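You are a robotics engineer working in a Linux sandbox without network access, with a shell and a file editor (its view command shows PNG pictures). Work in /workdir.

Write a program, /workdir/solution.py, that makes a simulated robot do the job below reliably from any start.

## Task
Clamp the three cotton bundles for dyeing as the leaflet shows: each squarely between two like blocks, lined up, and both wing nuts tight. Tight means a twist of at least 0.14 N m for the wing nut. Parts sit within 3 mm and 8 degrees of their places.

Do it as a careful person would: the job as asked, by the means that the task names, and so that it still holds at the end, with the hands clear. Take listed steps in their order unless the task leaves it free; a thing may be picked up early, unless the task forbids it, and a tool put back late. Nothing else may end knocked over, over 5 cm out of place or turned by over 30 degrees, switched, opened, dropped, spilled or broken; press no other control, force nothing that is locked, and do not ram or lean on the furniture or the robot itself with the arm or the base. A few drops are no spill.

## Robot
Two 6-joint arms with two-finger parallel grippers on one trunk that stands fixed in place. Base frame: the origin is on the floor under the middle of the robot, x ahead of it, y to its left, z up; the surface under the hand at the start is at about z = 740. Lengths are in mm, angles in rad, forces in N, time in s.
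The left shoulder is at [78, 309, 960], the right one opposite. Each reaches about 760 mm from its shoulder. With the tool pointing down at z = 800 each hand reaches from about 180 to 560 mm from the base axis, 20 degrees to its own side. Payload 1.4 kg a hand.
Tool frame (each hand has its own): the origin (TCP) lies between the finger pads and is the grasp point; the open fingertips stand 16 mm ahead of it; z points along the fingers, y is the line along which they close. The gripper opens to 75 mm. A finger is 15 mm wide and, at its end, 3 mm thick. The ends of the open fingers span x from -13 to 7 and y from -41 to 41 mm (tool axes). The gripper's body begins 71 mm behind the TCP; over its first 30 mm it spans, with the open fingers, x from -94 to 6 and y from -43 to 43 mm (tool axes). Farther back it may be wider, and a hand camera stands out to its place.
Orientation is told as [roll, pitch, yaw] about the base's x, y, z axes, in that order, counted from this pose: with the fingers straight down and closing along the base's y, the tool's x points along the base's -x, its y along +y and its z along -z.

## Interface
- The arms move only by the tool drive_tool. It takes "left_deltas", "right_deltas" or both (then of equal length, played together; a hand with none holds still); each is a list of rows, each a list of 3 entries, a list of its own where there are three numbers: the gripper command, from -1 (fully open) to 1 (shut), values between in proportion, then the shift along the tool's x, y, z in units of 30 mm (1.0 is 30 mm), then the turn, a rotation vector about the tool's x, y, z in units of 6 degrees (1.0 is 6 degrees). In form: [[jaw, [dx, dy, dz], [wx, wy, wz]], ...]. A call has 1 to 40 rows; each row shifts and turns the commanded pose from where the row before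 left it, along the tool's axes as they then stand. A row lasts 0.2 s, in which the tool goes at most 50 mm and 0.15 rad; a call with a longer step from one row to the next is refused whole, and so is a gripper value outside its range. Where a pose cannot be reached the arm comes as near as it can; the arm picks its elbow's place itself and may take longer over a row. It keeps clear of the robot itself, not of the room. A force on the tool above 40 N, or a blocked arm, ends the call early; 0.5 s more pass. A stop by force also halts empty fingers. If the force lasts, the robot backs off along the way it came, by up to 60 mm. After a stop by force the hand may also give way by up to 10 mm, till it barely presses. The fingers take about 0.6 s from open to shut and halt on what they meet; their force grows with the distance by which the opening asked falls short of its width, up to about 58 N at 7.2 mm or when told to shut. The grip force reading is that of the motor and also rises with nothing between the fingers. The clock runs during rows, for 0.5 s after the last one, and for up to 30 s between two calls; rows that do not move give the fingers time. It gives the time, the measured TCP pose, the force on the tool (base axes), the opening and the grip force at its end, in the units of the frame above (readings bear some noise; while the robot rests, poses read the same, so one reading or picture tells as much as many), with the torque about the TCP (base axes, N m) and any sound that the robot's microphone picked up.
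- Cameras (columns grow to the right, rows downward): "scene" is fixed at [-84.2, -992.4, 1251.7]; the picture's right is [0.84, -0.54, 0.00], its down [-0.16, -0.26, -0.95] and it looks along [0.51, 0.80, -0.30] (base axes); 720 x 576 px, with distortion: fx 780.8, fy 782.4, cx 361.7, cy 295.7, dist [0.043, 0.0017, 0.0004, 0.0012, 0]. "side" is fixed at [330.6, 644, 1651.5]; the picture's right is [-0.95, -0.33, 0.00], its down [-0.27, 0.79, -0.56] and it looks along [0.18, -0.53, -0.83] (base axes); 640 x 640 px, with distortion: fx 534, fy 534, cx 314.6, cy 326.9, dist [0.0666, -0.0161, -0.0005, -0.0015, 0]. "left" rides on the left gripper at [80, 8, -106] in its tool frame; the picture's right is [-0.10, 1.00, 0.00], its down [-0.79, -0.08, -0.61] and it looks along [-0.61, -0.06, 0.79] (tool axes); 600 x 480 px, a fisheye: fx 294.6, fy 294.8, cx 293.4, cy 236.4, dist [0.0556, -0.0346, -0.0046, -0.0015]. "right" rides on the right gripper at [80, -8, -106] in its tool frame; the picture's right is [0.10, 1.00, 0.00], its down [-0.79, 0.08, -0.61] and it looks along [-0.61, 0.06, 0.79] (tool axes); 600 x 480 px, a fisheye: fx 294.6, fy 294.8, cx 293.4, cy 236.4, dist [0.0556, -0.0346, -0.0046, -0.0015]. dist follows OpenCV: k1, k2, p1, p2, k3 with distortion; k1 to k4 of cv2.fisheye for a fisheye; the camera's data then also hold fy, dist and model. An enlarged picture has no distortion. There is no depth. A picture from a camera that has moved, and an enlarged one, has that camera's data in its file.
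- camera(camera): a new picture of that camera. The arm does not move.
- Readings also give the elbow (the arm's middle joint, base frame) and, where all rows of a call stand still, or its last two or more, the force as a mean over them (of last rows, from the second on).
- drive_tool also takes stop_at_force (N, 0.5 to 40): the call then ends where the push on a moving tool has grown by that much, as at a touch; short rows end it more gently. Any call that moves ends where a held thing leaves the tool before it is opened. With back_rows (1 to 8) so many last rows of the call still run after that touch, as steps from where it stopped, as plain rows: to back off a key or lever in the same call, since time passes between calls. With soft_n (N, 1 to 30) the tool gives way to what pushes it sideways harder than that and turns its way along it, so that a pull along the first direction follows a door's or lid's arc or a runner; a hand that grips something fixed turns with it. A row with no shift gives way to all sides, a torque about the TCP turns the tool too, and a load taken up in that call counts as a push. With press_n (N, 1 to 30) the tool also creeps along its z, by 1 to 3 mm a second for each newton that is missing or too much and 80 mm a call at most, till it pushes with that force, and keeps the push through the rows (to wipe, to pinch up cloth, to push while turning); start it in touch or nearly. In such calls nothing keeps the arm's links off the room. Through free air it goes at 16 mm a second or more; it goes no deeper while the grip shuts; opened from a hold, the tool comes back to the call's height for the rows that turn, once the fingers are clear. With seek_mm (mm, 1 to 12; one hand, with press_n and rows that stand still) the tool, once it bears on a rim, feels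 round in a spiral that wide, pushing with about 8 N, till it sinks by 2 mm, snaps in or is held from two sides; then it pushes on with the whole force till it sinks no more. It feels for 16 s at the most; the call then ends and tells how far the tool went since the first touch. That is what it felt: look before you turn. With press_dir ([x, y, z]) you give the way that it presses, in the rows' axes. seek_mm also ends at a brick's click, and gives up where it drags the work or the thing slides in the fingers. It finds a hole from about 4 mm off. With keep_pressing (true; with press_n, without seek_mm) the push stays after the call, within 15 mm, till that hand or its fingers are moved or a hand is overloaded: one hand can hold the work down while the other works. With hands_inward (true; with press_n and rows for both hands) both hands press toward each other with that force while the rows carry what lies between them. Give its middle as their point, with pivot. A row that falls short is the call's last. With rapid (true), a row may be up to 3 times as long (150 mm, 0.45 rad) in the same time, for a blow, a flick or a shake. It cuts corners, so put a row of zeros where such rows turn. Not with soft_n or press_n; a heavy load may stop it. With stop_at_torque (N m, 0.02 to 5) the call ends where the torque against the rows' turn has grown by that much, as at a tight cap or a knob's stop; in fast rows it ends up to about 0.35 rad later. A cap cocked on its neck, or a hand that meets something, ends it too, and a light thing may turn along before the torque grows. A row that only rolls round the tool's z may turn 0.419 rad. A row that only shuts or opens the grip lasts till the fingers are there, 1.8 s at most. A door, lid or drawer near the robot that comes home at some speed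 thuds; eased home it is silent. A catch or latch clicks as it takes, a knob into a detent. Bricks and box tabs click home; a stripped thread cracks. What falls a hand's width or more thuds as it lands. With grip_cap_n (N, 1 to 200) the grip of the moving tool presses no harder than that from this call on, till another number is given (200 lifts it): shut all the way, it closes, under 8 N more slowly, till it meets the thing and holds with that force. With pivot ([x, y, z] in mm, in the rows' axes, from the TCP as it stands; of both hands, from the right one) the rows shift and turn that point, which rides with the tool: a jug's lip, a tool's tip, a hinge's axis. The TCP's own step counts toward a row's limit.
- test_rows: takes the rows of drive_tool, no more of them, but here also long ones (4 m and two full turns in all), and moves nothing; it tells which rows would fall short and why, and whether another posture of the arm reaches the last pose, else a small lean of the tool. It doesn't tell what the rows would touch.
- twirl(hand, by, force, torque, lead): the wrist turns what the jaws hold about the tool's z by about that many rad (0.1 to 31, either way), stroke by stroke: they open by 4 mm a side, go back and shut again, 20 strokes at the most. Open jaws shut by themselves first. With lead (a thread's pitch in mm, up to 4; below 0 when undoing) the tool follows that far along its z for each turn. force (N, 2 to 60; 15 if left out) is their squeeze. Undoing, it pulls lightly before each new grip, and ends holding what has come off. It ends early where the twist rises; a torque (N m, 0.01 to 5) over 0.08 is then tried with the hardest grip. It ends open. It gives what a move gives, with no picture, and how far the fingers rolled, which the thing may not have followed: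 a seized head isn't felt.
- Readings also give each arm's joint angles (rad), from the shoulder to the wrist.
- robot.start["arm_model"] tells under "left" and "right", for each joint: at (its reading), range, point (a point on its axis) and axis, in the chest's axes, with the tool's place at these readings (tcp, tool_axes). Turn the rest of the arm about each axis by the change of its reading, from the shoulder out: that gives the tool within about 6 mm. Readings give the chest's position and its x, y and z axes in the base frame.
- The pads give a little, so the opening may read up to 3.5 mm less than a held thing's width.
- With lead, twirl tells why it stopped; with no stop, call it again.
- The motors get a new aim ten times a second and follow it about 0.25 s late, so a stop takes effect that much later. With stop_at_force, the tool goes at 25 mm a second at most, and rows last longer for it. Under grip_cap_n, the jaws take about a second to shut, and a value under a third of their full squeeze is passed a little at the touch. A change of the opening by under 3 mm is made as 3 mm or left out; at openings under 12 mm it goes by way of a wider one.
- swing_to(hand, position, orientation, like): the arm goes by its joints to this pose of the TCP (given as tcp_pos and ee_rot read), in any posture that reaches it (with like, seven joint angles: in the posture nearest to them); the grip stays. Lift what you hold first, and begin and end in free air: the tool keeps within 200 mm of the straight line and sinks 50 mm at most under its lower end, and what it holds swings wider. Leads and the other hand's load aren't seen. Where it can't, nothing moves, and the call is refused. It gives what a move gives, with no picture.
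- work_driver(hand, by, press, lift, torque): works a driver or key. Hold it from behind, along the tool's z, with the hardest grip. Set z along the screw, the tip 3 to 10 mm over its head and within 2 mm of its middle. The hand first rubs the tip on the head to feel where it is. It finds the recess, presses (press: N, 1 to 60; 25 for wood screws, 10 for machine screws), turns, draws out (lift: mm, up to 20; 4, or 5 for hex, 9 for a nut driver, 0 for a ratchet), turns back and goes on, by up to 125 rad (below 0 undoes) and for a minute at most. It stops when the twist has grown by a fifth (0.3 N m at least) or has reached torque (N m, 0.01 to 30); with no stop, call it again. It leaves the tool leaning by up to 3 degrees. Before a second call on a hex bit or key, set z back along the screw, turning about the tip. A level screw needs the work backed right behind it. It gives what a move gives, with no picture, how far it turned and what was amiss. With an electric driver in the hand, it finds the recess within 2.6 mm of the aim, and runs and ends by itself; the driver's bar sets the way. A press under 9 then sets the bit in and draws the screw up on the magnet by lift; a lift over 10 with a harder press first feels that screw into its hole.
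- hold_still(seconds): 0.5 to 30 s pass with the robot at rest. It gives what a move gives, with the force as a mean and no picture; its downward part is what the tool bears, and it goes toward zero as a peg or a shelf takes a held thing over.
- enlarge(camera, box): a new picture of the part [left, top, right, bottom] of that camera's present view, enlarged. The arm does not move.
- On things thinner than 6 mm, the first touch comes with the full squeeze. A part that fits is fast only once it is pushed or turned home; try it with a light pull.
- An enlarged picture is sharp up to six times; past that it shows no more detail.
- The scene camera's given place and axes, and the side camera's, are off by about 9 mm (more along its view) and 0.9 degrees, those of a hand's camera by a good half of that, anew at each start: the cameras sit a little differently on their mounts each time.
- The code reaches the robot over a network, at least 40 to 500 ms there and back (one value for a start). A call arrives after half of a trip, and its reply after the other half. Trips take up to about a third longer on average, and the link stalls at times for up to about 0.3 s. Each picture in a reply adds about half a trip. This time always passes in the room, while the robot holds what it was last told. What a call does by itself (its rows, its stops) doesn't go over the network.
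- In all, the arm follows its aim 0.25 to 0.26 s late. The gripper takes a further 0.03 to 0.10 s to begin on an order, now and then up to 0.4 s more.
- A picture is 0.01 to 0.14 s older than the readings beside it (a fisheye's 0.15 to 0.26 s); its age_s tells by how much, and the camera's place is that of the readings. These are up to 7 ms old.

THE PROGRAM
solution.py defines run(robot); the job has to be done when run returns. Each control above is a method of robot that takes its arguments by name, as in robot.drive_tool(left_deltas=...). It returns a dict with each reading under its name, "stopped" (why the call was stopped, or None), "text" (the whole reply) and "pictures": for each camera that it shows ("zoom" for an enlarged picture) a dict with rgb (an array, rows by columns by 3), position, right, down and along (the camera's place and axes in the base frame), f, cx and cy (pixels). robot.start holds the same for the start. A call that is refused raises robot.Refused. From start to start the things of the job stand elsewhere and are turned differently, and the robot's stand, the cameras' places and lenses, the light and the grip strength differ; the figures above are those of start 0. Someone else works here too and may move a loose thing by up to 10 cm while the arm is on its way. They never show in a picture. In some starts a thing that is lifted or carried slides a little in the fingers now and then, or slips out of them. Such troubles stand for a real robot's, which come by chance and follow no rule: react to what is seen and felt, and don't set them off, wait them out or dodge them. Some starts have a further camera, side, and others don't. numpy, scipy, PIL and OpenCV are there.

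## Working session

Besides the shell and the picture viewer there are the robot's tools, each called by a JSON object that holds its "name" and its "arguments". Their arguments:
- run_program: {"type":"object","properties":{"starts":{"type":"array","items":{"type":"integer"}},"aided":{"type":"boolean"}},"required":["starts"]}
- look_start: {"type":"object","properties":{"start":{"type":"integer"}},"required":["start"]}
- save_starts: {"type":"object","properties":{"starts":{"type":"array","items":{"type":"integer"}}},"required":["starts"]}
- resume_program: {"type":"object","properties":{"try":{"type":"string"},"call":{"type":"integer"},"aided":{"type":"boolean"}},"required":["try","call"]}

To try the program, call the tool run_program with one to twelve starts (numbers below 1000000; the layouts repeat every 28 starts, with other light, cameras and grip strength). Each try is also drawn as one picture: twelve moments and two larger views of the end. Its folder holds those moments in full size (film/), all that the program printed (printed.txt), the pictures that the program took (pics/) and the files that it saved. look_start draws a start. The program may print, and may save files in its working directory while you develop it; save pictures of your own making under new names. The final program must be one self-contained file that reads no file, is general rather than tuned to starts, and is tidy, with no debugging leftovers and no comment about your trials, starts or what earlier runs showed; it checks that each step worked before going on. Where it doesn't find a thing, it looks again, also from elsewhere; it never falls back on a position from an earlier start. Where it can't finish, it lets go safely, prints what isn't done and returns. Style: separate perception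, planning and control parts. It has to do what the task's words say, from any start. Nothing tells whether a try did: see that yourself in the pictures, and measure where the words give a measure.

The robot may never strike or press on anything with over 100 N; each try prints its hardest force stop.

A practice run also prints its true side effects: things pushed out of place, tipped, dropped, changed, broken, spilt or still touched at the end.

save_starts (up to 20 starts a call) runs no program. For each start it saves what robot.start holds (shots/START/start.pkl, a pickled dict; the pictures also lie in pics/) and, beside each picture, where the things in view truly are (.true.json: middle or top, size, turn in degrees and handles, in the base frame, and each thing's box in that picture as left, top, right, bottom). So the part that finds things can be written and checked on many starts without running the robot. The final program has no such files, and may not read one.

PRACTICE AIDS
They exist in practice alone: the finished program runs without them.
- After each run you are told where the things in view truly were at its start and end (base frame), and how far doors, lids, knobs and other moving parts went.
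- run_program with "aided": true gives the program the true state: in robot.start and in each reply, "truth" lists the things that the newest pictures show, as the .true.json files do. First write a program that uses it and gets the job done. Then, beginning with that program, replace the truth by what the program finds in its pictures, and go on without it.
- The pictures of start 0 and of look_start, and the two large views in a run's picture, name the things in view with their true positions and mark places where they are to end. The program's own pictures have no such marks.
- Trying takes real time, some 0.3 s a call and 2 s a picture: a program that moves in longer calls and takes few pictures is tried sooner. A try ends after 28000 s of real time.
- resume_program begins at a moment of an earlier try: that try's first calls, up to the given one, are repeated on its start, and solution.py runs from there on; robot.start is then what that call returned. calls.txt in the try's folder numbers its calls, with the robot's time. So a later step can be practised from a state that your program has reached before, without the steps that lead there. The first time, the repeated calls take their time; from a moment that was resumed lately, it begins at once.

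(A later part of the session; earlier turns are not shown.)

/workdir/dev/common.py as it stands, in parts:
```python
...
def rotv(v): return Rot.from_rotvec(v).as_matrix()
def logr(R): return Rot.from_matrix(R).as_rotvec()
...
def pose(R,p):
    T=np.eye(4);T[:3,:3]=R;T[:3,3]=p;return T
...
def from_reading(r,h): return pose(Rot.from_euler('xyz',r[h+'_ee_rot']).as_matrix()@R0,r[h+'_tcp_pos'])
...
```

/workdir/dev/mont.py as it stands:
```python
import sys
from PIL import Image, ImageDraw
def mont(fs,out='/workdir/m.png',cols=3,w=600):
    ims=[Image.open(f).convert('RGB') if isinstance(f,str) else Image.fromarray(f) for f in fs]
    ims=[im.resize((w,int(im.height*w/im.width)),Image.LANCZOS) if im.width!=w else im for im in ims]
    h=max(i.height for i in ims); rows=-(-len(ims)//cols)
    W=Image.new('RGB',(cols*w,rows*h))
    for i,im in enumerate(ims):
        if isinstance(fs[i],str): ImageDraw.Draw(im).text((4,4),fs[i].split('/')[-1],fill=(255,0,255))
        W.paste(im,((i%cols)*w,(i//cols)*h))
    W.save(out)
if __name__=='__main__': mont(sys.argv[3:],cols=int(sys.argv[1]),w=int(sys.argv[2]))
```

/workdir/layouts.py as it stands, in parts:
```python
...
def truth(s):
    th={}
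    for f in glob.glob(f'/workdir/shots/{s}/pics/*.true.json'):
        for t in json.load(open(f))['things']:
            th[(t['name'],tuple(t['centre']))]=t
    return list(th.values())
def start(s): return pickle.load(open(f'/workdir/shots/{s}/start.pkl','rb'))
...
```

{"name": "run_program", "arguments": {"starts": [0,7,22], "aided": true}}

```text
start 0: the program ran to its end; ended at 153 s after 112 calls; force stops 0; side effects: none; picture: runs/005_start0/film.png
truly, at the start (base frame, mm): dye clamp base middle [471.0, 164.0, 784.0], turned 112.0 degrees; round resist block middle [446.0, 381.0, 748.0], turned -107.0 degrees; round resist block middle [591.0, 423.0, 748.0], turned -81.0 degrees; folded cotton bundle middle [555.0, -46.0, 750.0], turned -11.0 degrees; square resist block middle [373.0, 444.0, 748.0], turned -38.0 degrees; square resist block middle [584.0, 513.0, 748.0], turned -95.0 degrees; folded cotton bundle middle [499.0, -128.0, 750.0], turned -88.0 degrees; triangle resist block middle [433.0, 502.0, 748.0], turned -84.0 degrees; triangle resist block middle [624.0, 249.0, 748.0], turned -71.0 degrees; folded cotton bundle middle [565.0, -320.0, 750.0], turned -94.0 degrees; clamp bar middle [661.0, -140.0, 746.0], turned 95.0 degrees; wing nut middle [393.0, -43.0, 750.0], turned 12.0 degrees; wing nut middle [355.0, -219.0, 750.0], turned -27.0 degrees
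truly, at the end (base frame, mm): dye clamp base middle [601.0, 194.0, 784.0], turned 130.0 degrees; round resist block middle [446.0, 381.0, 748.0], turned -107.0 degrees; round resist block middle [591.0, 423.0, 748.0], turned -81.0 degrees; folded cotton bundle middle [555.0, -46.0, 750.0], turned -11.0 degrees; square resist block middle [373.0, 444.0, 748.0], turned -38.0 degrees; square resist block middle [584.0, 513.0, 748.0], turned -95.0 degrees; folded cotton bundle middle [499.0, -128.0, 750.0], turned -88.0 degrees; triangle resist block middle [433.0, 502.0, 748.0], turned -84.0 degrees; triangle resist block middle [628.0, 253.0, 748.0], turned -60.0 degrees; folded cotton bundle middle [565.0, -320.0, 750.0], turned -94.0 degrees; clamp bar middle [661.0, -140.0, 746.0], turned 95.0 degrees; wing nut middle [393.0, -43.0, 750.0], turned 12.0 degrees; wing nut middle [355.0, -219.0, 750.0], turned -27.0 degrees; dye clamp leaflet middle [851.0, 127.0, 873.0], turned -97.0 degrees
md [471. 164. 860.] err [ 0.7 22.  -0.8] [-1.38 -2.9   2.44] F [1.4, -0.7, 0.1] w 74.9 0.0 None []
go left t 115.4 cmd [474. 164. 860.] err [ 1.3 21.6  0.8] [-1.55 -3.22  2.45] F [-2.2, 0.7, -0.1] w 74.9 0.2 None []
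go left t 117.0 cmd [471. 164. 860.] err [ 0.5 21.9 -1.2] [-1.38 -2.89  2.33] F [2.1, -0.5, -0.2] w 74.9 0.1 None []
go left t 118.6 cmd [471. 167. 860.] err [ 0.4 21.4 -0.5] [-1.36 -2.95  2.33] F [2.5, -1.0, 0.2] w 74.9 0.1 None []
go left t 120.2 cmd [471. 164. 860.] err [ 0.6 22.1  0.2] [-1.42 -3.1   2.16] F [1.8, 0.3, -0.2] w 74.9 0.0 None []
go left t 121.9 cmd [471. 164. 860.] err [ 1.6 21.9  0.4] [-1.48 -3.21  1.77] F [-1.9, 0.1, 0.0] w 74.9 0.0 None []
go left t 123.5 cmd [471. 164. 860.] err [ 0.7 22.   0.4] [-1.47 -3.31  1.83] F [-1.6, 0.9, 0.0] w 74.9 0.0 None []
go left t 125.1 cmd [471. 164. 860.] err [ 0.7 22.5 -0.5] [-1.42 -3.32  2.29] F [2.0, -0.5, -0.2] w 74.9 0.0 None []
go left t 126.8 cmd [471. 164. 860.] err [ 0.9 23.2 -1. ] [-1.38 -3.2   2.22] F [1.8, -0.1, -0.9] w 74.9 0.1 None []
go left t 128.4 cmd [471. 164. 860.] err [ 0.9 23.  -0.8] [-1.4  -3.06  2.15] F [0.3, -0.2, -0.5] w 74.9 0.1 None []
go left t 130.1 cmd [471. 164. 880.] err [ 0.2 24.2 -1.1] [-1.4  -3.06  2.15] F [1.3, -0.1, -0.1] w 74.9 0.1 None []
go left t 131.7 cmd [471. 164. 860.] err [ 0.9 23.6  0.4] [-1.34 -3.22  2.16] F [-0.4, 0.8, 1.0] w 74.9 0.1 None []
go left t 134.7 cmd [417.3 284.7 880. ] err [-3.2 21.4 -6.7] [-1.17 -3.18  1.9 ] F [-1.1, 0.3, 0.5] w 74.9 0.1 None []
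go left t 136.7 cmd [417.3 284.7 805. ] err [ 0.3 20.7 -5.3] [-1.17 -3.18  1.9 ] F [0.4, -0.6, 0.2] w 74.9 0.1 None []
go left t 139.5 cmd [417.3 284.7 805. ] err [-0.6 19.2 -6.1] [-1.39 -3.06  2.24] F [0.5, -2.5, 2.3] w 5.0 57.5 None []
go left t 143.1 cmd [477.3 264.7 805. ] err [-0.8 25.8 -2.2] [-0.48 -3.02  1.8 ] F [-2.4, 0.2, -2.7] w 5.0 58.4 None []
go left t 146.1 cmd [477.3 264.7 805. ] err [-2.2 25.8 -3.8] [-0.03 -2.51  1.95] F [2.5, 0.1, -3.1] w 5.0 58.3 None []
go left t 149.0 cmd [517.3 264.7 805. ] err [-3.4 27.9 -1.7] [ 0.01 -2.31  2.01] F [-5.1, -1.1, -3.0] w 5.0 58.0 None []
go left t 151.2 cmd [517.3 264.7 805. ] err [-0.2 25.3 -0.7] [-0.99 -3.18  1.98] F [0.9, 0.6, -1.1] w 74.9 0.1 None []
go left t 152.7 cmd [477.3 264.7 920. ] err [-5.6 25.5 -1.7] [-1.28 -3.3   2.29] F [4.7, 0.4, 0.1] w 74.9 0.1 None []
[([471.0, 164.0, 784.0], 112.0)]
[([464.0, 181.0, 785.0], 109.0)]
[([519.0, 168.0, 787.0], 107.0)]
[([562.0, 193.0, 787.0], 130.0)]
[([602.0, 195.0, 789.0], 131.0)]

start 7: the program ran to its end; ended at 170 s after 112 calls; force stops 0; side effects: none; picture: runs/005_start7/film.png
truly, at the start (base frame, mm): dye clamp base middle [445.0, 219.0, 784.0], turned 77.0 degrees; round resist block middle [299.0, 427.0, 748.0], turned -97.0 degrees; round resist block middle [449.0, 488.0, 748.0], turned -133.0 degrees; folded cotton bundle middle [539.0, -17.0, 750.0], turned -28.0 degrees; square resist block middle [270.0, 492.0, 748.0], turned -49.0 degrees; square resist block middle [501.0, 591.0, 748.0], turned 49.0 degrees; folded cotton bundle middle [450.0, -48.0, 750.0], turned -62.0 degrees; triangle resist block middle [421.0, 618.0, 748.0], turned -56.0 degrees; triangle resist block middle [364.0, 425.0, 748.0],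 turned -73.0 degrees; folded cotton bundle middle [438.0, -232.0, 750.0], turned -90.0 degrees; clamp bar middle [581.0, 341.0, 746.0], turned -93.0 degrees; wing nut middle [369.0, -64.0, 750.0], turned -64.0 degrees; wing nut middle [319.0, -66.0, 750.0], turned -71.0 degrees
truly, at the end (base frame, mm): dye clamp base middle [496.0, 196.0, 784.0], turned 97.0 degrees; round resist block middle [299.0, 427.0, 748.0], turned -97.0 degrees; round resist block middle [449.0, 488.0, 748.0], turned -133.0 degrees; folded cotton bundle middle [539.0, -17.0, 750.0], turned -28.0 degrees; square resist block middle [270.0, 492.0, 748.0], turned -49.0 degrees; square resist block middle [501.0, 591.0, 748.0], turned 49.0 degrees; folded cotton bundle middle [450.0, -48.0, 750.0], turned -62.0 degrees; triangle resist block middle [421.0, 618.0, 748.0], turned -56.0 degrees; triangle resist block middle [364.0, 425.0, 748.0], turned -73.0 degrees; folded cotton bundle middle [438.0, -232.0, 750.0], turned -90.0 degrees; clamp bar middle [585.0, 341.0, 746.0], turned -92.0 degrees; wing nut middle [369.0, -64.0, 750.0], turned -64.0 degrees; wing nut middle [319.0, -66.0, 750.0], turned -71.0 degrees; dye clamp leaflet middle [759.0, 222.0, 873.0], turned -83.0 degrees
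45. 219. 860.] err [-3.7  1.3 -4.1] [-0.63 -1.62 -1.48] F [1.5, -0.4, 0.1] w 74.9 0.0 None []
go left t 125.8 cmd [448. 219. 860.] err [-4.1  0.3 -4.8] [-0.62 -1.8  -1.48] F [-1.5, 0.2, 0.6] w 74.9 0.0 None []
go left t 127.7 cmd [445. 219. 860.] err [-4.   0.8 -5.3] [-0.63 -1.62 -1.42] F [2.2, -0.5, 0.1] w 74.9 0.0 None []
go left t 129.6 cmd [445. 222. 860.] err [-3.4  0.6 -4.5] [-0.57 -1.63 -1.31] F [0.2, -0.4, -0.4] w 74.9 0.0 None []
go left t 131.4 cmd [445. 219. 860.] err [-3.2  1.2 -4. ] [-0.64 -1.67 -1.37] F [0.6, 0.4, -0.9] w 74.9 0.1 None []
go left t 133.3 cmd [445. 219. 860.] err [-3.   0.8 -4.1] [-0.72 -1.49 -1.42] F [-0.4, 0.2, -0.4] w 74.9 0.0 None []
go left t 135.1 cmd [445. 219. 860.] err [-3.1  0.3 -3.9] [-0.65 -1.4  -1.47] F [2.2, -0.2, -0.6] w 74.9 0.0 None []
go left t 136.9 cmd [445. 219. 860.] err [-2.8  0.7 -3.5] [-0.74 -1.6  -1.07] F [-1.1, 0.4, -0.2] w 74.9 0.1 None []
go left t 138.8 cmd [445. 219. 860.] err [-3.8  1.  -3.6] [-0.7  -1.66 -1.19] F [0.0, -0.5, 1.6] w 74.9 0.0 None []
go left t 140.7 cmd [445. 219. 860.] err [-2.7  0.8 -3. ] [-0.76 -1.87 -0.97] F [-1.9, 1.2, 0.1] w 74.9 0.1 None []
go left t 142.5 cmd [445. 219. 880.] err [-4.7  0.9 -4.3] [-0.74 -1.58 -0.97] F [0.0, 0.4, -1.1] w 74.9 0.0 None []
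go left t 144.4 cmd [445. 219. 860.] err [-4.1  0.9 -2.7] [-0.78 -1.74 -1.08] F [-0.4, 0.9, 0.6] w 74.9 0.1 None []
go left t 148.9 cmd [411.4  94.9 880. ] err [-6.7  1.6 -3.9] [-1.06 -1.77 -1.01] F [-3.1, 1.6, -0.1] w 74.9 0.0 None []
go left t 151.2 cmd [411.4  94.9 805. ] err [-4.8  0.9 -3.6] [-1.03 -1.72 -1.12] F [-2.0, 1.5, 0.7] w 74.9 0.0 None []
go left t 153.7 cmd [411.4  94.9 805. ] err [-5.8 -0.6 -3.7] [-1.85 -1.1  -1.03] F [-1.0, 0.4, 1.9] w 5.0 56.1 None []
go left t 157.5 cmd [471.4  74.9 805. ] err [-7.  -6.2 -1.9] [-2.33 -1.02 -0.75] F [-3.8, 1.6, -1.4] w 4.6 55.8 None []
go left t 160.7 cmd [471.4  74.9 805. ] err [-8.5 -3.5 -0.9] [-1.83 -0.44 -1.84] F [-5.6, 3.6, -1.6] w 5.0 56.0 None []
go left t 163.5 cmd [511.4  74.9 805. ] err [ 17.8 -24.   12.9] [-7.09 -8.96 -1.26] F [-13.2, 4.9, 20.5] w 5.0 58.5 None []
go left t 168.0 cmd [511.4  74.9 805. ] err [ -9.5 -14.2 -26.1] [-5.   -1.76 -0.55] F [-3.8, 2.5, 0.3] w 74.9 0.0 None []
go left t 169.6 cmd [471.4  74.9 920. ] err [-11.1  -4.4 -23.9] [-5.17 -1.67 -0.56] F [-1.5, 1.0, 1.1] w 74.9 0.0 None []
[([445.0, 219.0, 784.0], 77.0)]
[([452.0, 222.0, 785.0], 75.0)]
[([501.0, 198.0, 786.0], 79.0)]
[([464.0, 206.0, 786.0], 95.0)]
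[([490.0, 199.0, 787.0], 98.0)]

start 22: the program ran to its end; ended at 138 s after 112 calls; force stops 0; side effects: none; picture: runs/005_start22/film.png
truly, at the start (base frame, mm): dye clamp base middle [455.0, 234.0, 784.0], turned 74.0 degrees; round resist block middle [399.0, 457.0, 748.0], turned -64.0 degrees; round resist block middle [600.0, 429.0, 748.0], turned -141.0 degrees; folded cotton bundle middle [474.0, 21.0, 750.0], turned 109.0 degrees; square resist block middle [497.0, 547.0, 748.0], turned -57.0 degrees; square resist block middle [369.0, 526.0, 748.0], turned 43.0 degrees; folded cotton bundle middle [579.0, -90.0, 750.0], turned -53.0 degrees; triangle resist block middle [454.0, 676.0, 748.0], turned -39.0 degrees; triangle resist block middle [533.0, 449.0, 748.0], turned -92.0 degrees; folded cotton bundle middle [377.0, -200.0, 750.0], turned -50.0 degrees; clamp bar middle [602.0, 192.0, 746.0], turned -100.0 degrees; wing nut middle [371.0, 2.0, 750.0], turned -99.0 degrees; wing nut middle [366.0, -92.0, 750.0], turned -97.0 degrees
truly, at the end (base frame, mm): dye clamp base middle [510.0, 220.0, 784.0], turned 96.0 degrees; round resist block middle [399.0, 457.0, 748.0], turned -64.0 degrees; round resist block middle [600.0, 429.0, 748.0], turned -141.0 degrees; folded cotton bundle middle [474.0, 21.0, 750.0], turned 109.0 degrees; square resist block middle [497.0, 547.0, 748.0], turned -57.0 degrees; square resist block middle [369.0, 526.0, 748.0], turned 43.0 degrees; folded cotton bundle middle [579.0, -90.0, 750.0], turned -53.0 degrees; triangle resist block middle [454.0, 676.0, 748.0], turned -39.0 degrees; triangle resist block middle [533.0, 449.0, 748.0], turned -92.0 degrees; folded cotton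 bundle middle [377.0, -200.0, 750.0], turned -50.0 degrees; clamp bar middle [602.0, 192.0, 746.0], turned -100.0 degrees; wing nut middle [371.0, 2.0, 750.0], turned -99.0 degrees; wing nut middle [366.0, -92.0, 750.0], turned -97.0 degrees; dye clamp leaflet middle [781.0, 323.0, 873.0], turned -89.0 degrees
err [-4.9  1.7 -5.1] [-2.09 -2.78 -7.28] F [-1.6, -0.2, -0.1] w 75.0 0.0 None []
go left t 105.0 cmd [458. 234. 860.] err [-4.   0.8 -3.2] [-2.08 -3.09 -7.28] F [-2.9, 0.7, 0.6] w 75.0 0.1 None []
go left t 106.3 cmd [455. 234. 860.] err [-5.2  1.6 -4.8] [-2.03 -2.81 -7.16] F [2.8, -0.7, 0.3] w 75.0 0.0 None []
go left t 107.7 cmd [455. 237. 860.] err [-4.5  0.7 -4.7] [-2.08 -2.79 -7.05] F [0.5, -0.1, -0.8] w 75.0 0.2 None []
go left t 109.0 cmd [455. 234. 860.] err [-3.7  1.1 -3.7] [-2.02 -2.93 -7.28] F [0.0, 0.2, -1.4] w 75.0 0.0 None []
go left t 110.4 cmd [455. 234. 860.] err [-4.7  1.1 -4.8] [-2.05 -2.84 -7.27] F [1.7, -0.5, 0.9] w 75.0 0.1 None []
go left t 111.7 cmd [455. 234. 860.] err [-4.   1.7 -4.1] [-2.06 -2.87 -7.49] F [2.3, -1.6, -1.2] w 75.0 0.0 None []
go left t 113.0 cmd [455. 234. 860.] err [-4.1  2.3 -3. ] [-2.06 -2.9  -6.98] F [-0.2, -0.1, 0.2] w 75.0 0.1 None []
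go left t 114.3 cmd [455. 234. 860.] err [-4.5  1.6 -3.8] [-2.14 -2.95 -7.1 ] F [-1.0, -0.3, 0.4] w 75.0 0.0 None []
go left t 115.7 cmd [455. 234. 860.] err [-4.5  1.7 -4. ] [-2.05 -3.01 -6.88] F [-0.2, 0.5, 0.4] w 75.0 0.0 None []
go left t 117.0 cmd [455. 234. 880.] err [-5.2  2.4 -4.4] [-2.09 -2.81 -6.88] F [0.7, -0.1, 0.3] w 75.0 0.1 None []
go left t 118.3 cmd [455. 234. 860.] err [-4.1  1.7 -3.1] [-2.09 -2.81 -7.  ] F [-1.3, -0.3, 0.1] w 75.0 0.1 None []
go left t 122.1 cmd [414.8 111.4 880. ] err [-21.6   8.2  -3.6] [-1.99 -3.02 -7.01] F [0.9, -0.9, 0.4] w 75.0 0.2 None []
go left t 123.8 cmd [414.8 111.4 805. ] err [-15.9   5.1  -0.9] [-2.06 -3.04 -6.9 ] F [0.2, 0.3, 0.8] w 75.0 0.0 None []
go left t 125.8 cmd [414.8 111.4 805. ] err [-16.8   5.1  -1.7] [-2.29 -2.96 -7.19] F [-1.4, 0.1, 0.3] w 2.6 50.5 None []
go left t 129.1 cmd [474.8  91.4 805. ] err [-20.8  -0.4   1. ] [-1.52 -2.7  -6.89] F [-3.6, 2.0, 0.5] w 2.5 49.9 None []
go left t 131.8 cmd [474.8  91.4 805. ] err [-18.4  -2.3   0.1] [-1.89 -3.3  -7.64] F [-0.8, -1.1, -0.4] w 2.5 50.1 None []
go left t 134.4 cmd [514.8  91.4 805. ] err [-21.8  -5.7   2.8] [-1.77 -2.98 -6.72] F [-3.9, 2.2, -1.4] w 2.4 49.9 None []
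go left t 136.4 cmd [514.8  91.4 805. ] err [-20.8  -7.1   3.5] [-1.86 -3.25 -6.84] F [-2.0, 1.0, 0.3] w 74.9 0.1 None []
go left t 137.8 cmd [474.8  91.4 920. ] err [-25.8   1.9  -0.2] [-2.19 -3.03 -7.02] F [4.1, -2.2, 0.8] w 74.9 0.0 None []
[([455.0, 234.0, 784.0], 74.0)]
[([455.0, 236.0, 784.0], 74.0)]
[([487.0, 215.0, 785.0], 86.0)]
[([489.0, 224.0, 784.0], 88.0)]
[([510.0, 220.0, 785.0], 96.0)]
```

```bash
cd /workdir; ls runs; for d in $(ls -d runs/* | tail -3); do tail -14 $d/printed.txt; done
```

```text
003_start0
004_start0
005_start0
005_start22
005_start7
go left t 131.7 cmd [471. 164. 860.] err [ 0.9 23.6  0.4] [-1.34 -3.22  2.16] F [-0.4, 0.8, 1.0] w 74.9 0.1 None []
go left t 134.7 cmd [417.3 284.7 880. ] err [-3.2 21.4 -6.7] [-1.17 -3.18  1.9 ] F [-1.1, 0.3, 0.5] w 74.9 0.1 None []
go left t 136.7 cmd [417.3 284.7 805. ] err [ 0.3 20.7 -5.3] [-1.17 -3.18  1.9 ] F [0.4, -0.6, 0.2] w 74.9 0.1 None []
go left t 139.5 cmd [417.3 284.7 805. ] err [-0.6 19.2 -6.1] [-1.39 -3.06  2.24] F [0.5, -2.5, 2.3] w 5.0 57.5 None []
go left t 143.1 cmd [477.3 264.7 805. ] err [-0.8 25.8 -2.2] [-0.48 -3.02  1.8 ] F [-2.4, 0.2, -2.7] w 5.0 58.4 None []
go left t 146.1 cmd [477.3 264.7 805. ] err [-2.2 25.8 -3.8] [-0.03 -2.51  1.95] F [2.5, 0.1, -3.1] w 5.0 58.3 None []
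go left t 149.0 cmd [517.3 264.7 805. ] err [-3.4 27.9 -1.7] [ 0.01 -2.31  2.01] F [-5.1, -1.1, -3.0] w 5.0 58.0 None []
go left t 151.2 cmd [517.3 264.7 805. ] err [-0.2 25.3 -0.7] [-0.99 -3.18  1.98] F [0.9, 0.6, -1.1] w 74.9 0.1 None []
go left t 152.7 cmd [477.3 264.7 920. ] err [-5.6 25.5 -1.7] [-1.28 -3.3   2.29] F [4.7, 0.4, 0.1] w 74.9 0.1 None []
[([471.0, 164.0, 784.0], 112.0)]
[([464.0, 181.0, 785.0], 109.0)]
[([519.0, 168.0, 787.0], 107.0)]
[([562.0, 193.0, 787.0], 130.0)]
[([602.0, 195.0, 789.0], 131.0)]
go left t 118.3 cmd [455. 234. 860.] err [-4.1  1.7 -3.1] [-2.09 -2.81 -7.  ] F [-1.3, -0.3, 0.1] w 75.0 0.1 None []
go left t 122.1 cmd [414.8 111.4 880. ] err [-21.6   8.2  -3.6] [-1.99 -3.02 -7.01] F [0.9, -0.9, 0.4] w 75.0 0.2 None []
go left t 123.8 cmd [414.8 111.4 805. ] err [-15.9   5.1  -0.9] [-2.06 -3.04 -6.9 ] F [0.2, 0.3, 0.8] w 75.0 0.0 None []
go left t 125.8 cmd [414.8 111.4 805. ] err [-16.8   5.1  -1.7] [-2.29 -2.96 -7.19] F [-1.4, 0.1, 0.3] w 2.6 50.5 None []
go left t 129.1 cmd [474.8  91.4 805. ] err [-20.8  -0.4   1. ] [-1.52 -2.7  -6.89] F [-3.6, 2.0, 0.5] w 2.5 49.9 None []
go left t 131.8 cmd [474.8  91.4 805. ] err [-18.4  -2.3   0.1] [-1.89 -3.3  -7.64] F [-0.8, -1.1, -0.4] w 2.5 50.1 None []
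go left t 134.4 cmd [514.8  91.4 805. ] err [-21.8  -5.7   2.8] [-1.77 -2.98 -6.72] F [-3.9, 2.2, -1.4] w 2.4 49.9 None []
go left t 136.4 cmd [514.8  91.4 805. ] err [-20.8  -7.1   3.5] [-1.86 -3.25 -6.84] F [-2.0, 1.0, 0.3] w 74.9 0.1 None []
go left t 137.8 cmd [474.8  91.4 920. ] err [-25.8   1.9  -0.2] [-2.19 -3.03 -7.02] F [4.1, -2.2, 0.8] w 74.9 0.0 None []
[([455.0, 234.0, 784.0], 74.0)]
[([455.0, 236.0, 784.0], 74.0)]
[([487.0, 215.0, 785.0], 86.0)]
[([489.0, 224.0, 784.0], 88.0)]
[([510.0, 220.0, 785.0], 96.0)]
go left t 144.4 cmd [445. 219. 860.] err [-4.1  0.9 -2.7] [-0.78 -1.74 -1.08] F [-0.4, 0.9, 0.6] w 74.9 0.1 None []
go left t 148.9 cmd [411.4  94.9 880. ] err [-6.7  1.6 -3.9] [-1.06 -1.77 -1.01] F [-3.1, 1.6, -0.1] w 74.9 0.0 None []
go left t 151.2 cmd [411.4  94.9 805. ] err [-4.8  0.9 -3.6] [-1.03 -1.72 -1.12] F [-2.0, 1.5, 0.7] w 74.9 0.0 None []
go left t 153.7 cmd [411.4  94.9 805. ] err [-5.8 -0.6 -3.7] [-1.85 -1.1  -1.03] F [-1.0, 0.4, 1.9] w 5.0 56.1 None []
go left t 157.5 cmd [471.4  74.9 805. ] err [-7.  -6.2 -1.9] [-2.33 -1.02 -0.75] F [-3.8, 1.6, -1.4] w 4.6 55.8 None []
go left t 160.7 cmd [471.4  74.9 805. ] err [-8.5 -3.5 -0.9] [-1.83 -0.44 -1.84] F [-5.6, 3.6, -1.6] w 5.0 56.0 None []
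go left t 163.5 cmd [511.4  74.9 805. ] err [ 17.8 -24.   12.9] [-7.09 -8.96 -1.26] F [-13.2, 4.9, 20.5] w 5.0 58.5 None []
go left t 168.0 cmd [511.4  74.9 805. ] err [ -9.5 -14.2 -26.1] [-5.   -1.76 -0.55] F [-3.8, 2.5, 0.3] w 74.9 0.0 None []
go left t 169.6 cmd [471.4  74.9 920. ] err [-11.1  -4.4 -23.9] [-5.17 -1.67 -0.56] F [-1.5, 1.0, 1.1] w 74.9 0.0 None []
[([445.0, 219.0, 784.0], 77.0)]
[([452.0, 222.0, 785.0], 75.0)]
[([501.0, 198.0, 786.0], 79.0)]
[([464.0, 206.0, 786.0], 95.0)]
[([490.0, 199.0, 787.0], 98.0)]
```

```bash
cd /workdir
python3 - <<'E'
import pickle,sys
sys.path.insert(0,'dev')
from common import *
for s in (0,7):
    L=pickle.load(open(f'runs/005_start{s}/log.pkl','rb'))
    prev=None
    for i,(k,a,r) in enumerate(L):
        if k!='go': continue
        M=from_reading(r,'left');T=a['T']; e=np.r_[M[:3,3]-T[:3,3],np.degrees(logr(M[:3,:3]@T[:3,:3].T))]
        extra=[l for l in r['text'].split('\n') if not l.startswith(('left_','right_','time','chest','left joints allow'))]
        if (prev is not None and np.abs(e-prev).max()>2.5) or extra: print(s,i,r['time'],T[:3,3].round(),e.round(1),np.round(r['left_joint angles'],2),extra)
        prev=e
E
```

```text
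0 19 27.3 [483. 180. 914.] [-3.2  3.9 -2.5  0.2 -0.8  3.3] [0.27 0.98 0.   0.66 1.54 1.58 0.01] ['left hand out of reach, approached as far as the arm can: row 7 (row 7: joint 4 at its end (1 is at the shoulder); short by 5.0 mm and 0.052 rad)']
0 23 30.1 [474. 150. 907.] [ 3.7 24.4  0.2 -0.3 -2.6  5.3] [0.29 0.98 0.   0.68 1.52 1.58 0.06] ['left hand out of reach, approached as far as the arm can: row 1 (row 1: joint 4 at its end (1 is at the shoulder); short by 22.0 mm and 0.052 rad)']
0 26 37.4 [476. 204. 912.] [-3.7 23.9 -0.1 -0.5 -2.4  5.5] [ 0.18  0.45  0.    1.53  0.83  1.56 -0.05] []
0 33 44.6 [477. 161. 883.] [ 3.2 22.5  2.7 -0.5 -2.7  5.4] [0.27 0.56 0.   1.47 0.81 1.59 0.04] []
0 39 56.6 [482. 177. 915.] [-2.1 23.4  1.  -1.6 -3.3  2. ] [ 0.24  0.95  0.    0.69  1.53  1.56 -0.05] ['left hand out of reach, approached as far as the arm can: row 13 (row 13: joint 4 at its end (1 is at the shoulder); short by 2.0 mm and 0.052 rad)']
0 49 73.5 [483. 178. 934.] [-4.6 23.9 -0.3 -1.3 -3.3  1.7] [ 0.23  0.55  0.    1.3   1.03  1.55 -0.06] []
0 56 86.5 [449. 117. 882.] [ 1.1 22.4  0.3 -1.5 -3.1  2.3] [0.39 0.48 0.   1.61 0.72 1.6  0.11] []
0 59 94.2 [450. 151. 898.] [ 0.  21.9 -1.  -1.4 -3.4  1.8] [0.31 0.71 0.   1.19 1.2  1.57 0.02] []
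0 69 106.5 [471. 142. 884.] [-0.8 21.8  1.1 -1.1 -3.3  2.4] [0.32 0.64 0.   1.35 0.95 1.58 0.04] []
0 74 113.7 [471. 164. 860.] [ 0.7 22.  -0.8 -1.4 -2.9  2.4] [ 0.34  0.74  0.    1.3   1.05  1.57 -0.8 ] []
0 98 134.7 [417. 285. 880.] [-3.2 21.4 -6.7 -1.2 -3.2  1.9] [-0.02  0.49  0.    1.63  0.96  1.55 -0.03] []
0 100 136.7 [417. 285. 805.] [ 0.3 20.7 -5.3 -1.2 -3.2  1.9] [-0.02  0.62  0.    1.74  0.72  1.55 -0.03] []
0 104 143.1 [477. 265. 805.] [-0.8 25.8 -2.2 -0.5 -3.   1.8] [0.02 0.82 0.   1.37 0.9  1.57 0.01] []
0 110 151.2 [517. 265. 805.] [-0.2 25.3 -0.7 -1.  -3.2  2. ] [-0.02  0.98  0.    1.08  1.03  1.55  0.41] []
0 111 152.7 [477. 265. 920.] [-5.6 25.5 -1.7 -1.3 -3.3  2.3] [0.01 0.7  0.   1.12 1.26 1.55 0.01] []
7 19 29.6 [494. 227. 914.] [25.  -1.9 -6.1 -1.  -8.   2.4] [0.16 0.97 0.   0.67 1.4  1.58 0.  ] ['left hand out of reach, approached as far as the arm can: row 7 (row 7: joint 4 at its end (1 is at the shoulder); short by 5.0 mm and 0.035 rad)']
7 23 33.1 [449. 204. 907.] [-0.2  0.8 -1.8 -0.2 -0.8  2.1] [0.23 0.79 0.   1.03 1.39 1.57 0.06] []
7 24 36.9 [449. 204. 907.] [-2.9  1.  -3.8  0.2 -0.5  1.8] [0.1  0.53 0.   1.47 1.14 1.49 1.42] []
7 33 48.6 [489. 204. 883.] [-5.5  3.8 -1.7  0.2 -0.9  1.9] [0.22 0.59 0.   1.44 0.84 1.59 0.04] []
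7 34 51.0 [489. 204. 883.] [-2.5  2.  -0.9  0.  -0.9  1.8] [0.22 0.61 0.   1.39 0.92 1.74 0.68] []
7 36 53.5 [478. 186. 930.] [-2.9  2.5 -3.5  0.2 -0.9  2.3] [0.26 0.52 0.   1.38 0.95 1.61 0.09] []
7 39 61.1 [483. 227. 915.] [21.6 -4.  -6.7 -1.9 -8.1 -1.3] [ 0.18  0.94  0.    0.73  1.42  1.57 -0.05] ['left hand out of reach, approached as far as the arm can: row 13 (row 13: joint 4 at its end (1 is at the shoulder); short by 2.0 mm and 0.052 rad)']
7 40 63.8 [483. 227. 915.] [-6.   0.6 -4.1 -1.  -1.3 -1. ] [ 0.27  0.81  0.    0.98  1.4   1.63 -0.77] []
7 73 120.2 [445. 219. 900.] [-6.1 -0.5 -4.9 -0.7 -1.5 -1.4] [ 0.21  0.63  0.    1.33  1.16  1.56 -0.02] []
7 98 148.9 [411.  95. 880.] [-6.7  1.6 -3.9 -1.1 -1.8 -1. ] [ 0.53  0.69  0.    1.31  1.11  1.57 -0.01] []
7 104 157.5 [471.  75. 805.] [-7.  -6.2 -1.9 -2.3 -1.  -0.8] [ 0.51  1.08  0.    0.9   1.13  1.54 -0.03] []
7 106 160.7 [471.  75. 805.] [-8.5 -3.5 -0.9 -1.8 -0.4 -1.8] [0.48 1.06 0.   0.92 1.14 1.54 0.35] []
7 108 163.5 [511.  75. 805.] [ 17.8 -24.   12.9  -7.1  -9.   -1.3] [0.45 1.32 0.   0.35 1.28 1.52 0.34] ['left hand out of reach, approached as far as the arm can: row 8 (row 8: joint 4 at its end (1 is at the shoulder); short by 7.0 mm and 0.0 rad)']
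7 110 168.0 [511.  75. 805.] [ -9.5 -14.2 -26.1  -5.   -1.8  -0.5] [0.44 1.32 0.   0.52 1.24 1.51 0.35] []
7 111 169.6 [471.  75. 920.] [-11.1  -4.4 -23.9  -5.2  -1.7  -0.6] [ 0.5   0.97  0.    0.72  1.38  1.5  -0.04] []
```

```bash
cd /workdir
cat > dev/kin.py <<'E'
import numpy as np, math
from common import *
def fk_model(m,q,chest=np.array([0,0,960.])):
    T=np.eye(4)
    for at,p,a,qq in zip(m['at'],m['point'],m['axis'],q):
        a=np.array(a,float)
        if not a.any(): continue
        R=rotv(a/np.linalg.norm(a)*(qq-at)); p=np.array(p)
        T=T@pose(R,p-R@p)
    U,_,V=np.linalg.svd(np.array(m['tool_axes']).T)
    return pose(np.eye(3),chest)@T@pose(U@V,m['tcp'])
if __name__=='__main__':
    import sys; sys.path.insert(0,'/workdir')
    from layouts import start
    for s in (0,9,26):
      for h in('left','right'):
        m=start(s)['arm_model'][h]; P=np.array(m['point']);A=np.array(m['axis']);q=m['at']
        er=np.array([A[1][1],-A[1][0],0]); f=lambda v:np.array([v@er,v[2]])
        up=f(P[3]-P[1]); fo=f(P[4]-P[3]); 
        # wrist centre
        M=np.array([A[5],-A[6]]).T; t=np.linalg.lstsq(M,P[6]-P[5],rcond=None)[0]; W=P[5]+t[0]*A[5]
        l5=f(W-P[4]); Rt=np.array(m['tool_axes']).T
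        ang=lambda v:math.atan2(v[0],v[1])
        print(h,'az',round(math.atan2(er[1],er[0]),3),q[0],'sh',f(P[1]-P[0]).round(1),'L',np.linalg.norm(up).round(1),np.linalg.norm(fo).round(1),np.linalg.norm(l5).round(1),
          'q2off',round(ang(up)-q[1],3),'q4',round(ang(fo)-ang(up)-q[3],3),'q5',round((ang(l5)-ang(fo))%(2*np.pi)-q[4],3),'W',(Rt.T@(W-np.array(m['tcp']))).round(1),'lat',round((W-P[0])@A[1],2), 'q6',q[5],round(math.asin(Rt[:,2]@A[1]),4),'q7',q[6])
E
cd dev; python3 kin.py
```

```text
left az 0.465 -0.46496 sh [20.  40.9] L 264.0 252.2 74.0 q2off 0.0 q4 -0.24 q5 0.24 W [ -44.    -0.  -166.4] lat -0.05 q6 1.57952 0.0088 q7 -0.46164
right az 0.248 0.24801 sh [20.  40.9] L 264.0 252.3 74.0 q2off -0.0 q4 -0.24 q5 0.24 W [ -44.     0.  -166.3] lat 0.01 q6 1.56765 0.0032 q7 0.24557
left az 0.602 -0.60179 sh [20.  40.9] L 264.0 252.2 74.0 q2off -0.0 q4 -0.24 q5 0.24 W [ -44.    -0.  -166.4] lat -0.02 q6 1.57778 0.0069 q7 -0.59952
right az 0.713 0.71332 sh [20.  40.9] L 264.0 252.3 74.1 q2off -0.0 q4 -0.24 q5 0.241 W [ -44.     0.  -166.3] lat 0.04 q6 1.56853 0.0024 q7 0.71052
left az 0.761 -0.76131 sh [20.  40.9] L 264.0 252.3 74.0 q2off -0.0 q4 -0.24 q5 0.241 W [-4.400e+01 -1.000e-01 -1.663e+02] lat 0.01 q6 1.57865 0.0079 q7 -0.75416
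right az 0.762 0.76201 sh [20.  40.9] L 264.0 252.2 74.0 q2off -0.0 q4 -0.24 q5 0.24 W [ -43.9    0.  -166.3] lat 0.01 q6 1.57289 -0.0021 q7 0.75887
```

```bash
cd /workdir
cat > dev/v0.py <<'E'
import numpy as np, cv2, math
from common import *
class View:
    def __init__(s,pic):
        s.rgb=np.asarray(pic['rgb'],np.float32)
        U,_,V=np.linalg.svd(np.column_stack([pic['right'],pic['down'],pic['along']]))
        s.pose=pose(U@V,pic['position']); s.f=np.array([pic['f'],pic.get('fy',pic['f'])]); s.c=np.array([pic['cx'],pic['cy']])
        s.model=pic.get('model'); s.dist=pic.get('dist')
    def pixels(s,P):
        if s.model=='fisheye':
            r=np.hypot(P[...,0],P[...,1])+1e-9; t=np.arctan2(r,P[...,2]); k=s.dist; t2=t*t
            d=t*(1+t2*(k[0]+t2*(k[1]+t2*(k[2]+t2*k[3]))))
            return P[...,:2]*(d/r)[...,None]*s.f+s.c
        xy=P[...,:2]/np.maximum(P[...,2:],1e-3)
        if s.model=='radial':
            k1,k2,p1,p2,k3=s.dist; x,y=xy[...,0],xy[...,1]; r2=x*x+y*y; g=1+r2*(k1+r2*(k2+r2*k3))
            xy=np.stack([x*g+2*p1*x*y+p2*(r2+2*x*x),y*g+p1*(r2+2*y*y)+2*p2*x*y],-1)
        return xy*s.f+s.c
def tf(T,P): return P@T[:3,:3].T+T[:3,3]
def seg(a,b,step=4,m=1.5):
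    a=np.array(a,float);b=np.array(b,float);L=np.linalg.norm(b-a);n=max(2,int(L/step)); t=np.linspace(m/L,1-m/L,n)[:,None]
    return a+t*(b-a),np.tile((b-a)/L,(n,1))
def loop(poly,z,step=4):
    o=[seg([*poly[i],z],[*poly[(i+1)%len(poly)],z],step) for i in range(len(poly))]
    return np.vstack([a for a,b in o]),np.vstack([b for a,b in o])
def circ(c,r,z,n=32):
    a=np.arange(n)*2*np.pi/n
    return np.c_[c[0]+r*np.cos(a),c[1]+r*np.sin(a),np.full(n,z)],np.c_[-np.sin(a),np.cos(a),0*a]
def search(v,uv,nrm,R,sig=.8):
    t=np.arange(-R-2,R+2.01,.5); tan=np.c_[-nrm[:,1],nrm[:,0]]
    prof=0
    for o in(-1,0,1):
        q=uv[:,None]+nrm[:,None]*t[None,:,None]+o*tan[:,None]
        prof=prof+cv2.remap(v.rgb,q[...,0].astype('f4'),q[...,1].astype('f4'),cv2.INTER_LINEAR,borderMode=cv2.BORDER_REPLICATE)/3
    from scipy.ndimage import gaussian_filter1d as g
    d=np.linalg.norm(g(prof,sig*2,axis=1,order=1),axis=2)*2
    sc=d*np.exp(-.5*(t/(R*.7))**2); pk=(d>=np.roll(d,1,1))&(d>np.roll(d,-1,1)); pk[:,:3]=pk[:,-3:]=False
    i=np.argmax(sc*pk,1); k=np.arange(len(i)); i=np.clip(i,1,len(t)-2)
    a,b,c=d[k,i-1],d[k,i],d[k,i+1]; off=.5*(a-c)/np.minimum(a-2*b+c,-1e-6)
    return t[i]+.5*np.clip(off,-1,1), b*pk[k,i], prof.min(2).min(1), prof.max(2).min(1)
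def draw(v,uv,col=(255,0,255),im=None,S=2):
    if im is None: im=cv2.resize(v.rgb.astype(np.uint8),None,fx=S,fy=S,interpolation=cv2.INTER_CUBIC)
    for p in uv:
        if np.isfinite(p).all() and abs(p).max()<1e4: cv2.circle(im,tuple(int(round(x*16)) for x in (p+.5)*S-.5),16,col,-1,cv2.LINE_AA,4)
    return im
E
cat > dev/g1.py <<'E'
from v0 import *
from mont import mont
L=pickle.load(open('/workdir/runs/005_start22/log.pkl','rb'))
ims=[]
for k,a,r in L:
    if k=='zoom': ims.append(r['pictures']['zoom']['rgb'])
mont(ims[:8],cols=4,w=480)
E
cd dev; python3 g1.py
```

```text
(no output)
```

View /workdir/m.png

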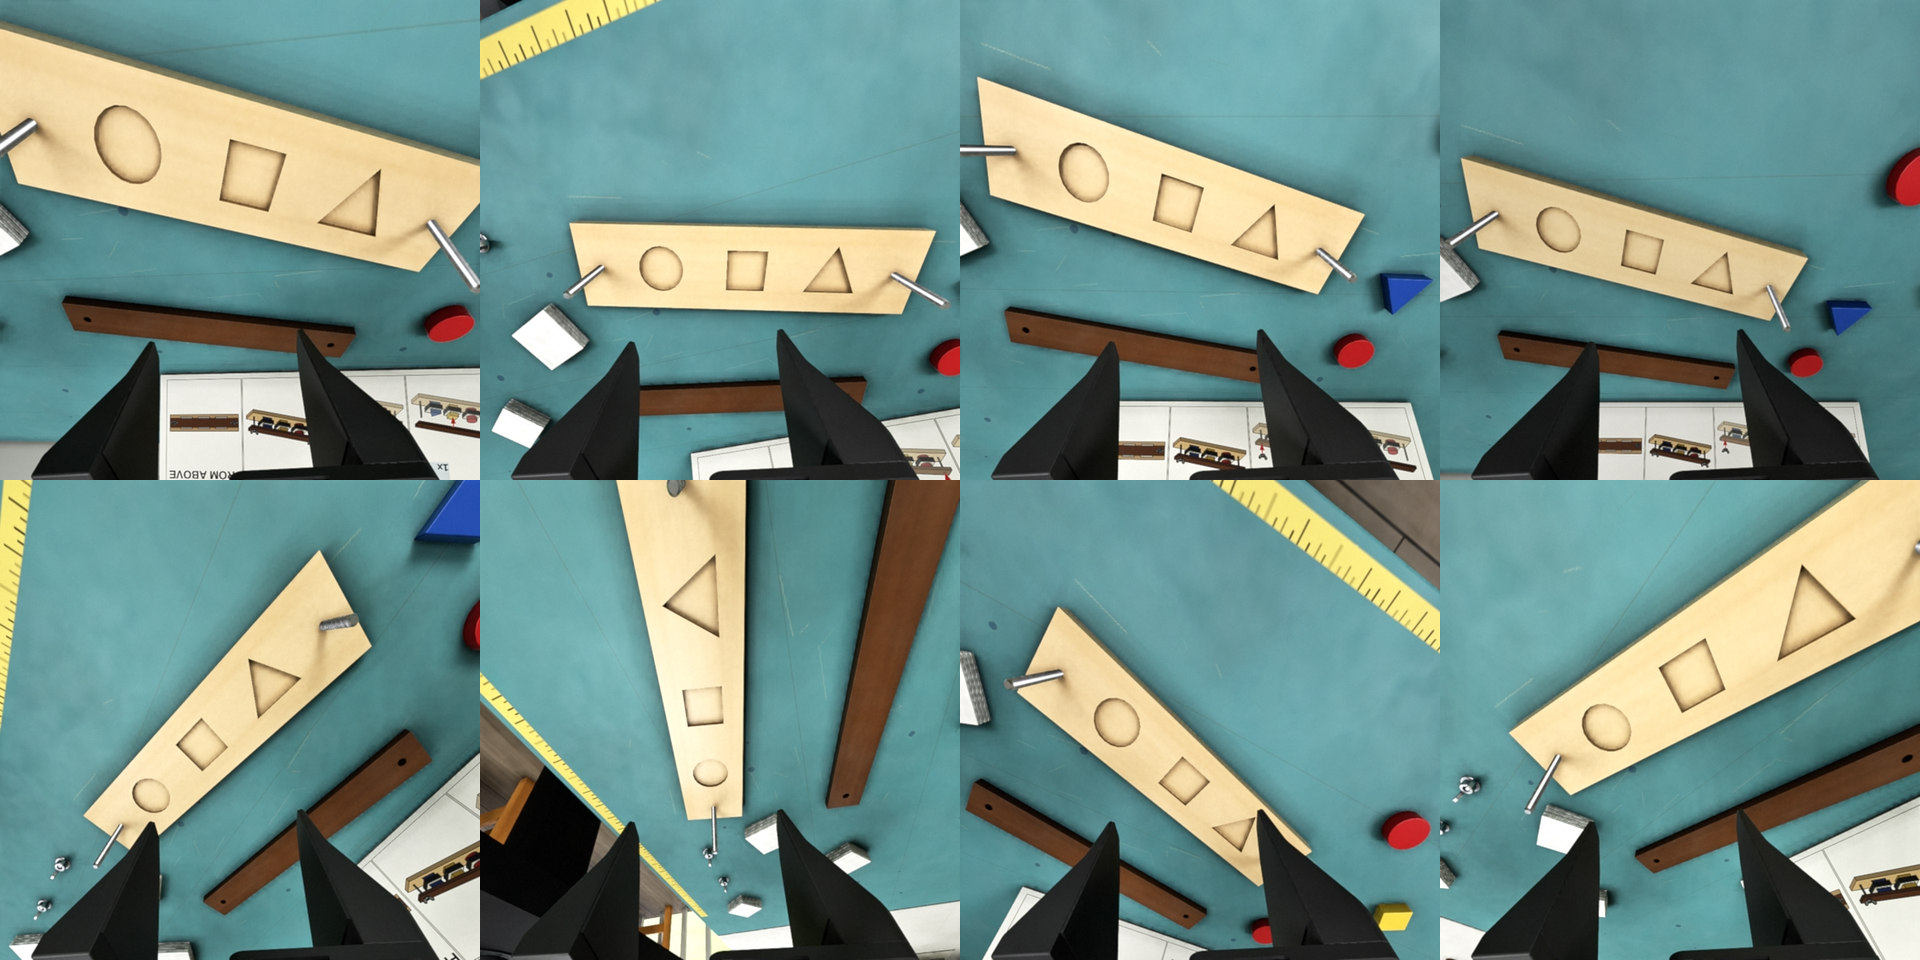

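```bash
cd /workdir/dev; cat > g2.py <<'E'
from v0 import *
from scipy.optimize import least_squares
from mont import mont
from scipy.ndimage import gaussian_filter
def base_edges(d,C):
    H,SX,SR,SH,PX,RR,SQ,TX,TS,TY=d
    out=[]
    rect=[(150,36),(-150,36),(-150,-36),(150,-36)]
    nr=[(0,1),(-1,0),(0,-1),(1,0)]
    for i in range(4):
        a,b=rect[i],rect[(i+1)%4]; vis=(C[:2]-a)@np.array(nr[i])>0
        out.append(seg([*a,0 if vis else H],[*b,0 if vis else H],5,3))
        if vis: out.append(seg([*a,H],[*b,H],5,3))
    out.append(circ((-PX,0),RR,H))
    s=SQ/2; out.append(loop([(s,s),(-s,s),(-s,-s),(s,-s)],H,3))
    h=TS*3**.5/2; out.append(loop([(TX,TY+2*h/3),(TX-TS/2,TY-h/3),(TX+TS/2,TY-h/3)],H,3))
    for x in(-SX,SX):
        v=C[:2]-(x,0); v=v/np.linalg.norm(v); n=np.array([-v[1],v[0]])
        for sg in(1,-1): out.append(seg([*((x,0)+sg*SR*n),H+8],[*((x,0)+sg*SR*n),SH-4],4))
        out.append((np.array([[x-v[0]*SR*.8,-v[1]*SR*.8,SH]]*3),np.array([[*n,0]]*3)))
    return out
if __name__=='__main__':
    L=pickle.load(open('/workdir/runs/005_start22/log.pkl','rb'))
    Z=[View(r['pictures']['zoom']) for k,a,r in L if k=='zoom']
    v=Z[1]
    src=np.array([[90,223],[456,231],[424,314],[107,305]],'f4')*v.rgb.shape[1]/480
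    dst=np.array([[-150,36],[150,36],[150,-36],[-150,-36]],'f4')
    D=(dst*[1,-1]+[160,50])*5
    Hm=cv2.getPerspectiveTransform(src,D.astype('f4'))
    im=cv2.warpPerspective(v.rgb.astype('u1'),Hm,(1600,500))
    for x in range(-150,151,10): cv2.line(im,((x+160)*5,0),((x+160)*5,500),(255,0,255) if x%50==0 else (120,120,120),1)
    for y in range(-40,41,10): cv2.line(im,(0,(y+50)*5),(1600,(y+50)*5),(255,0,255) if y==0 else (120,120,120),1)
    cv2.imwrite('/workdir/m.png',im[...,::-1])
E
python3 g2.py
```

```text
(no output)
```

View /workdir/m.png

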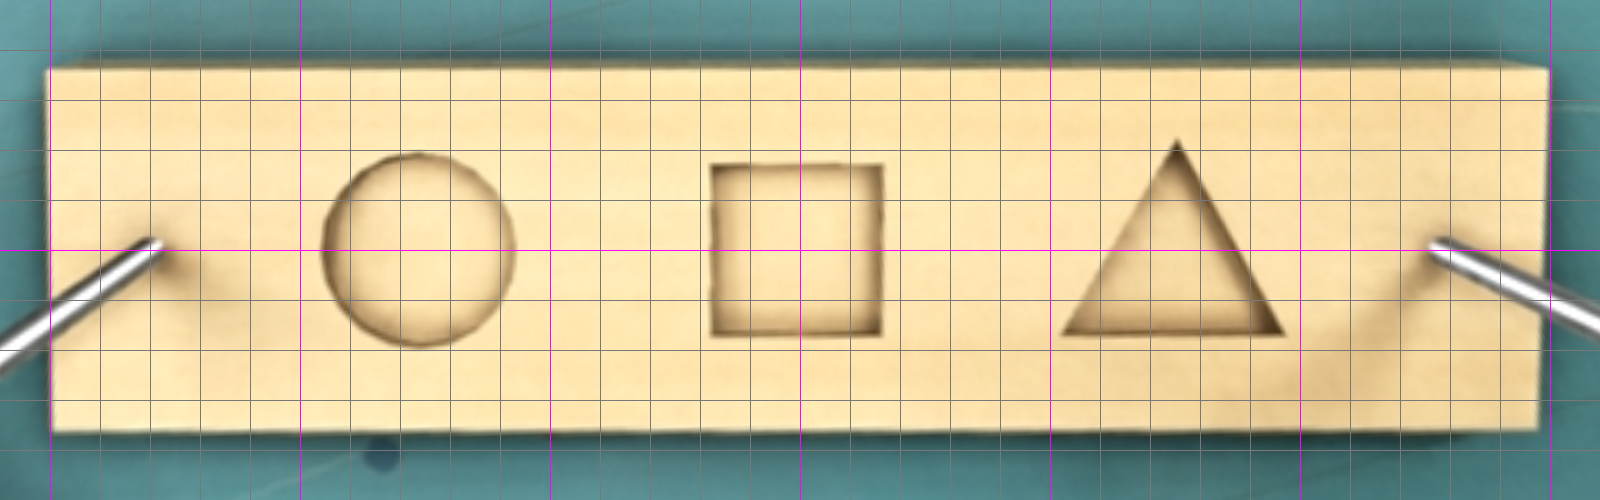

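```bash
cd /workdir/dev; cat > g3.py <<'E'
from v0 import *
import json
from PIL import Image
# colour statistics of the true things in hand pictures
S={}
for s in range(32):
  for h in('left','right'):
    im=np.array(Image.open(f'/workdir/shots/{s}/pics/000_{h}.png').convert('RGB')).astype(float)
    R,G,B=im.transpose(2,0,1); mx=im.max(2)+1
    teal=(np.minimum(G,B)-R)/mx>.15
    tab=np.median(im[teal],0); S.setdefault('table',[]).append(tab)
    S.setdefault('finger',[]).append(np.percentile(im[300:330,170:200].reshape(-1,3),90,0))
    for t in json.load(open(f'/workdir/shots/{s}/pics/000_{h}.true.json'))['things']:
        l,tp,r,b=t['box']; 
        if b>190 or l<100 or r>500: continue
        p=im[tp:b,l:r].reshape(-1,3); q=p/(p.sum(1,keepdims=True)+30); d=np.linalg.norm(q-tab/(tab.sum()+30),axis=1)
        if len(p)<20: continue
        S.setdefault(t['name'],[]).append(np.median(p[d>=np.percentile(d,80)],0))
for k,v in S.items():
    v=np.array(v); o=np.argsort(v.sum(1)); print(k,len(v),[tuple(int(x) for x in v[i]) for i in o[np.linspace(0,len(o)-1,min(9,len(o))).astype(int)]])
v=np.array(S['table']); print(((np.minimum(v[:,1],v[:,2])-v[:,0])/v.max(1)).round(2).min(), (v[:,2]/v[:,1]).min(),(v[:,2]/v[:,1]).max())
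E
python3 g3.py
```

```text
Traceback (most recent call last):
  File "/workdir/dev/g3.py", line 14, in <module>
    l,tp,r,b=t['box'];
             ~^^^^^^^
KeyError: 'box'
```

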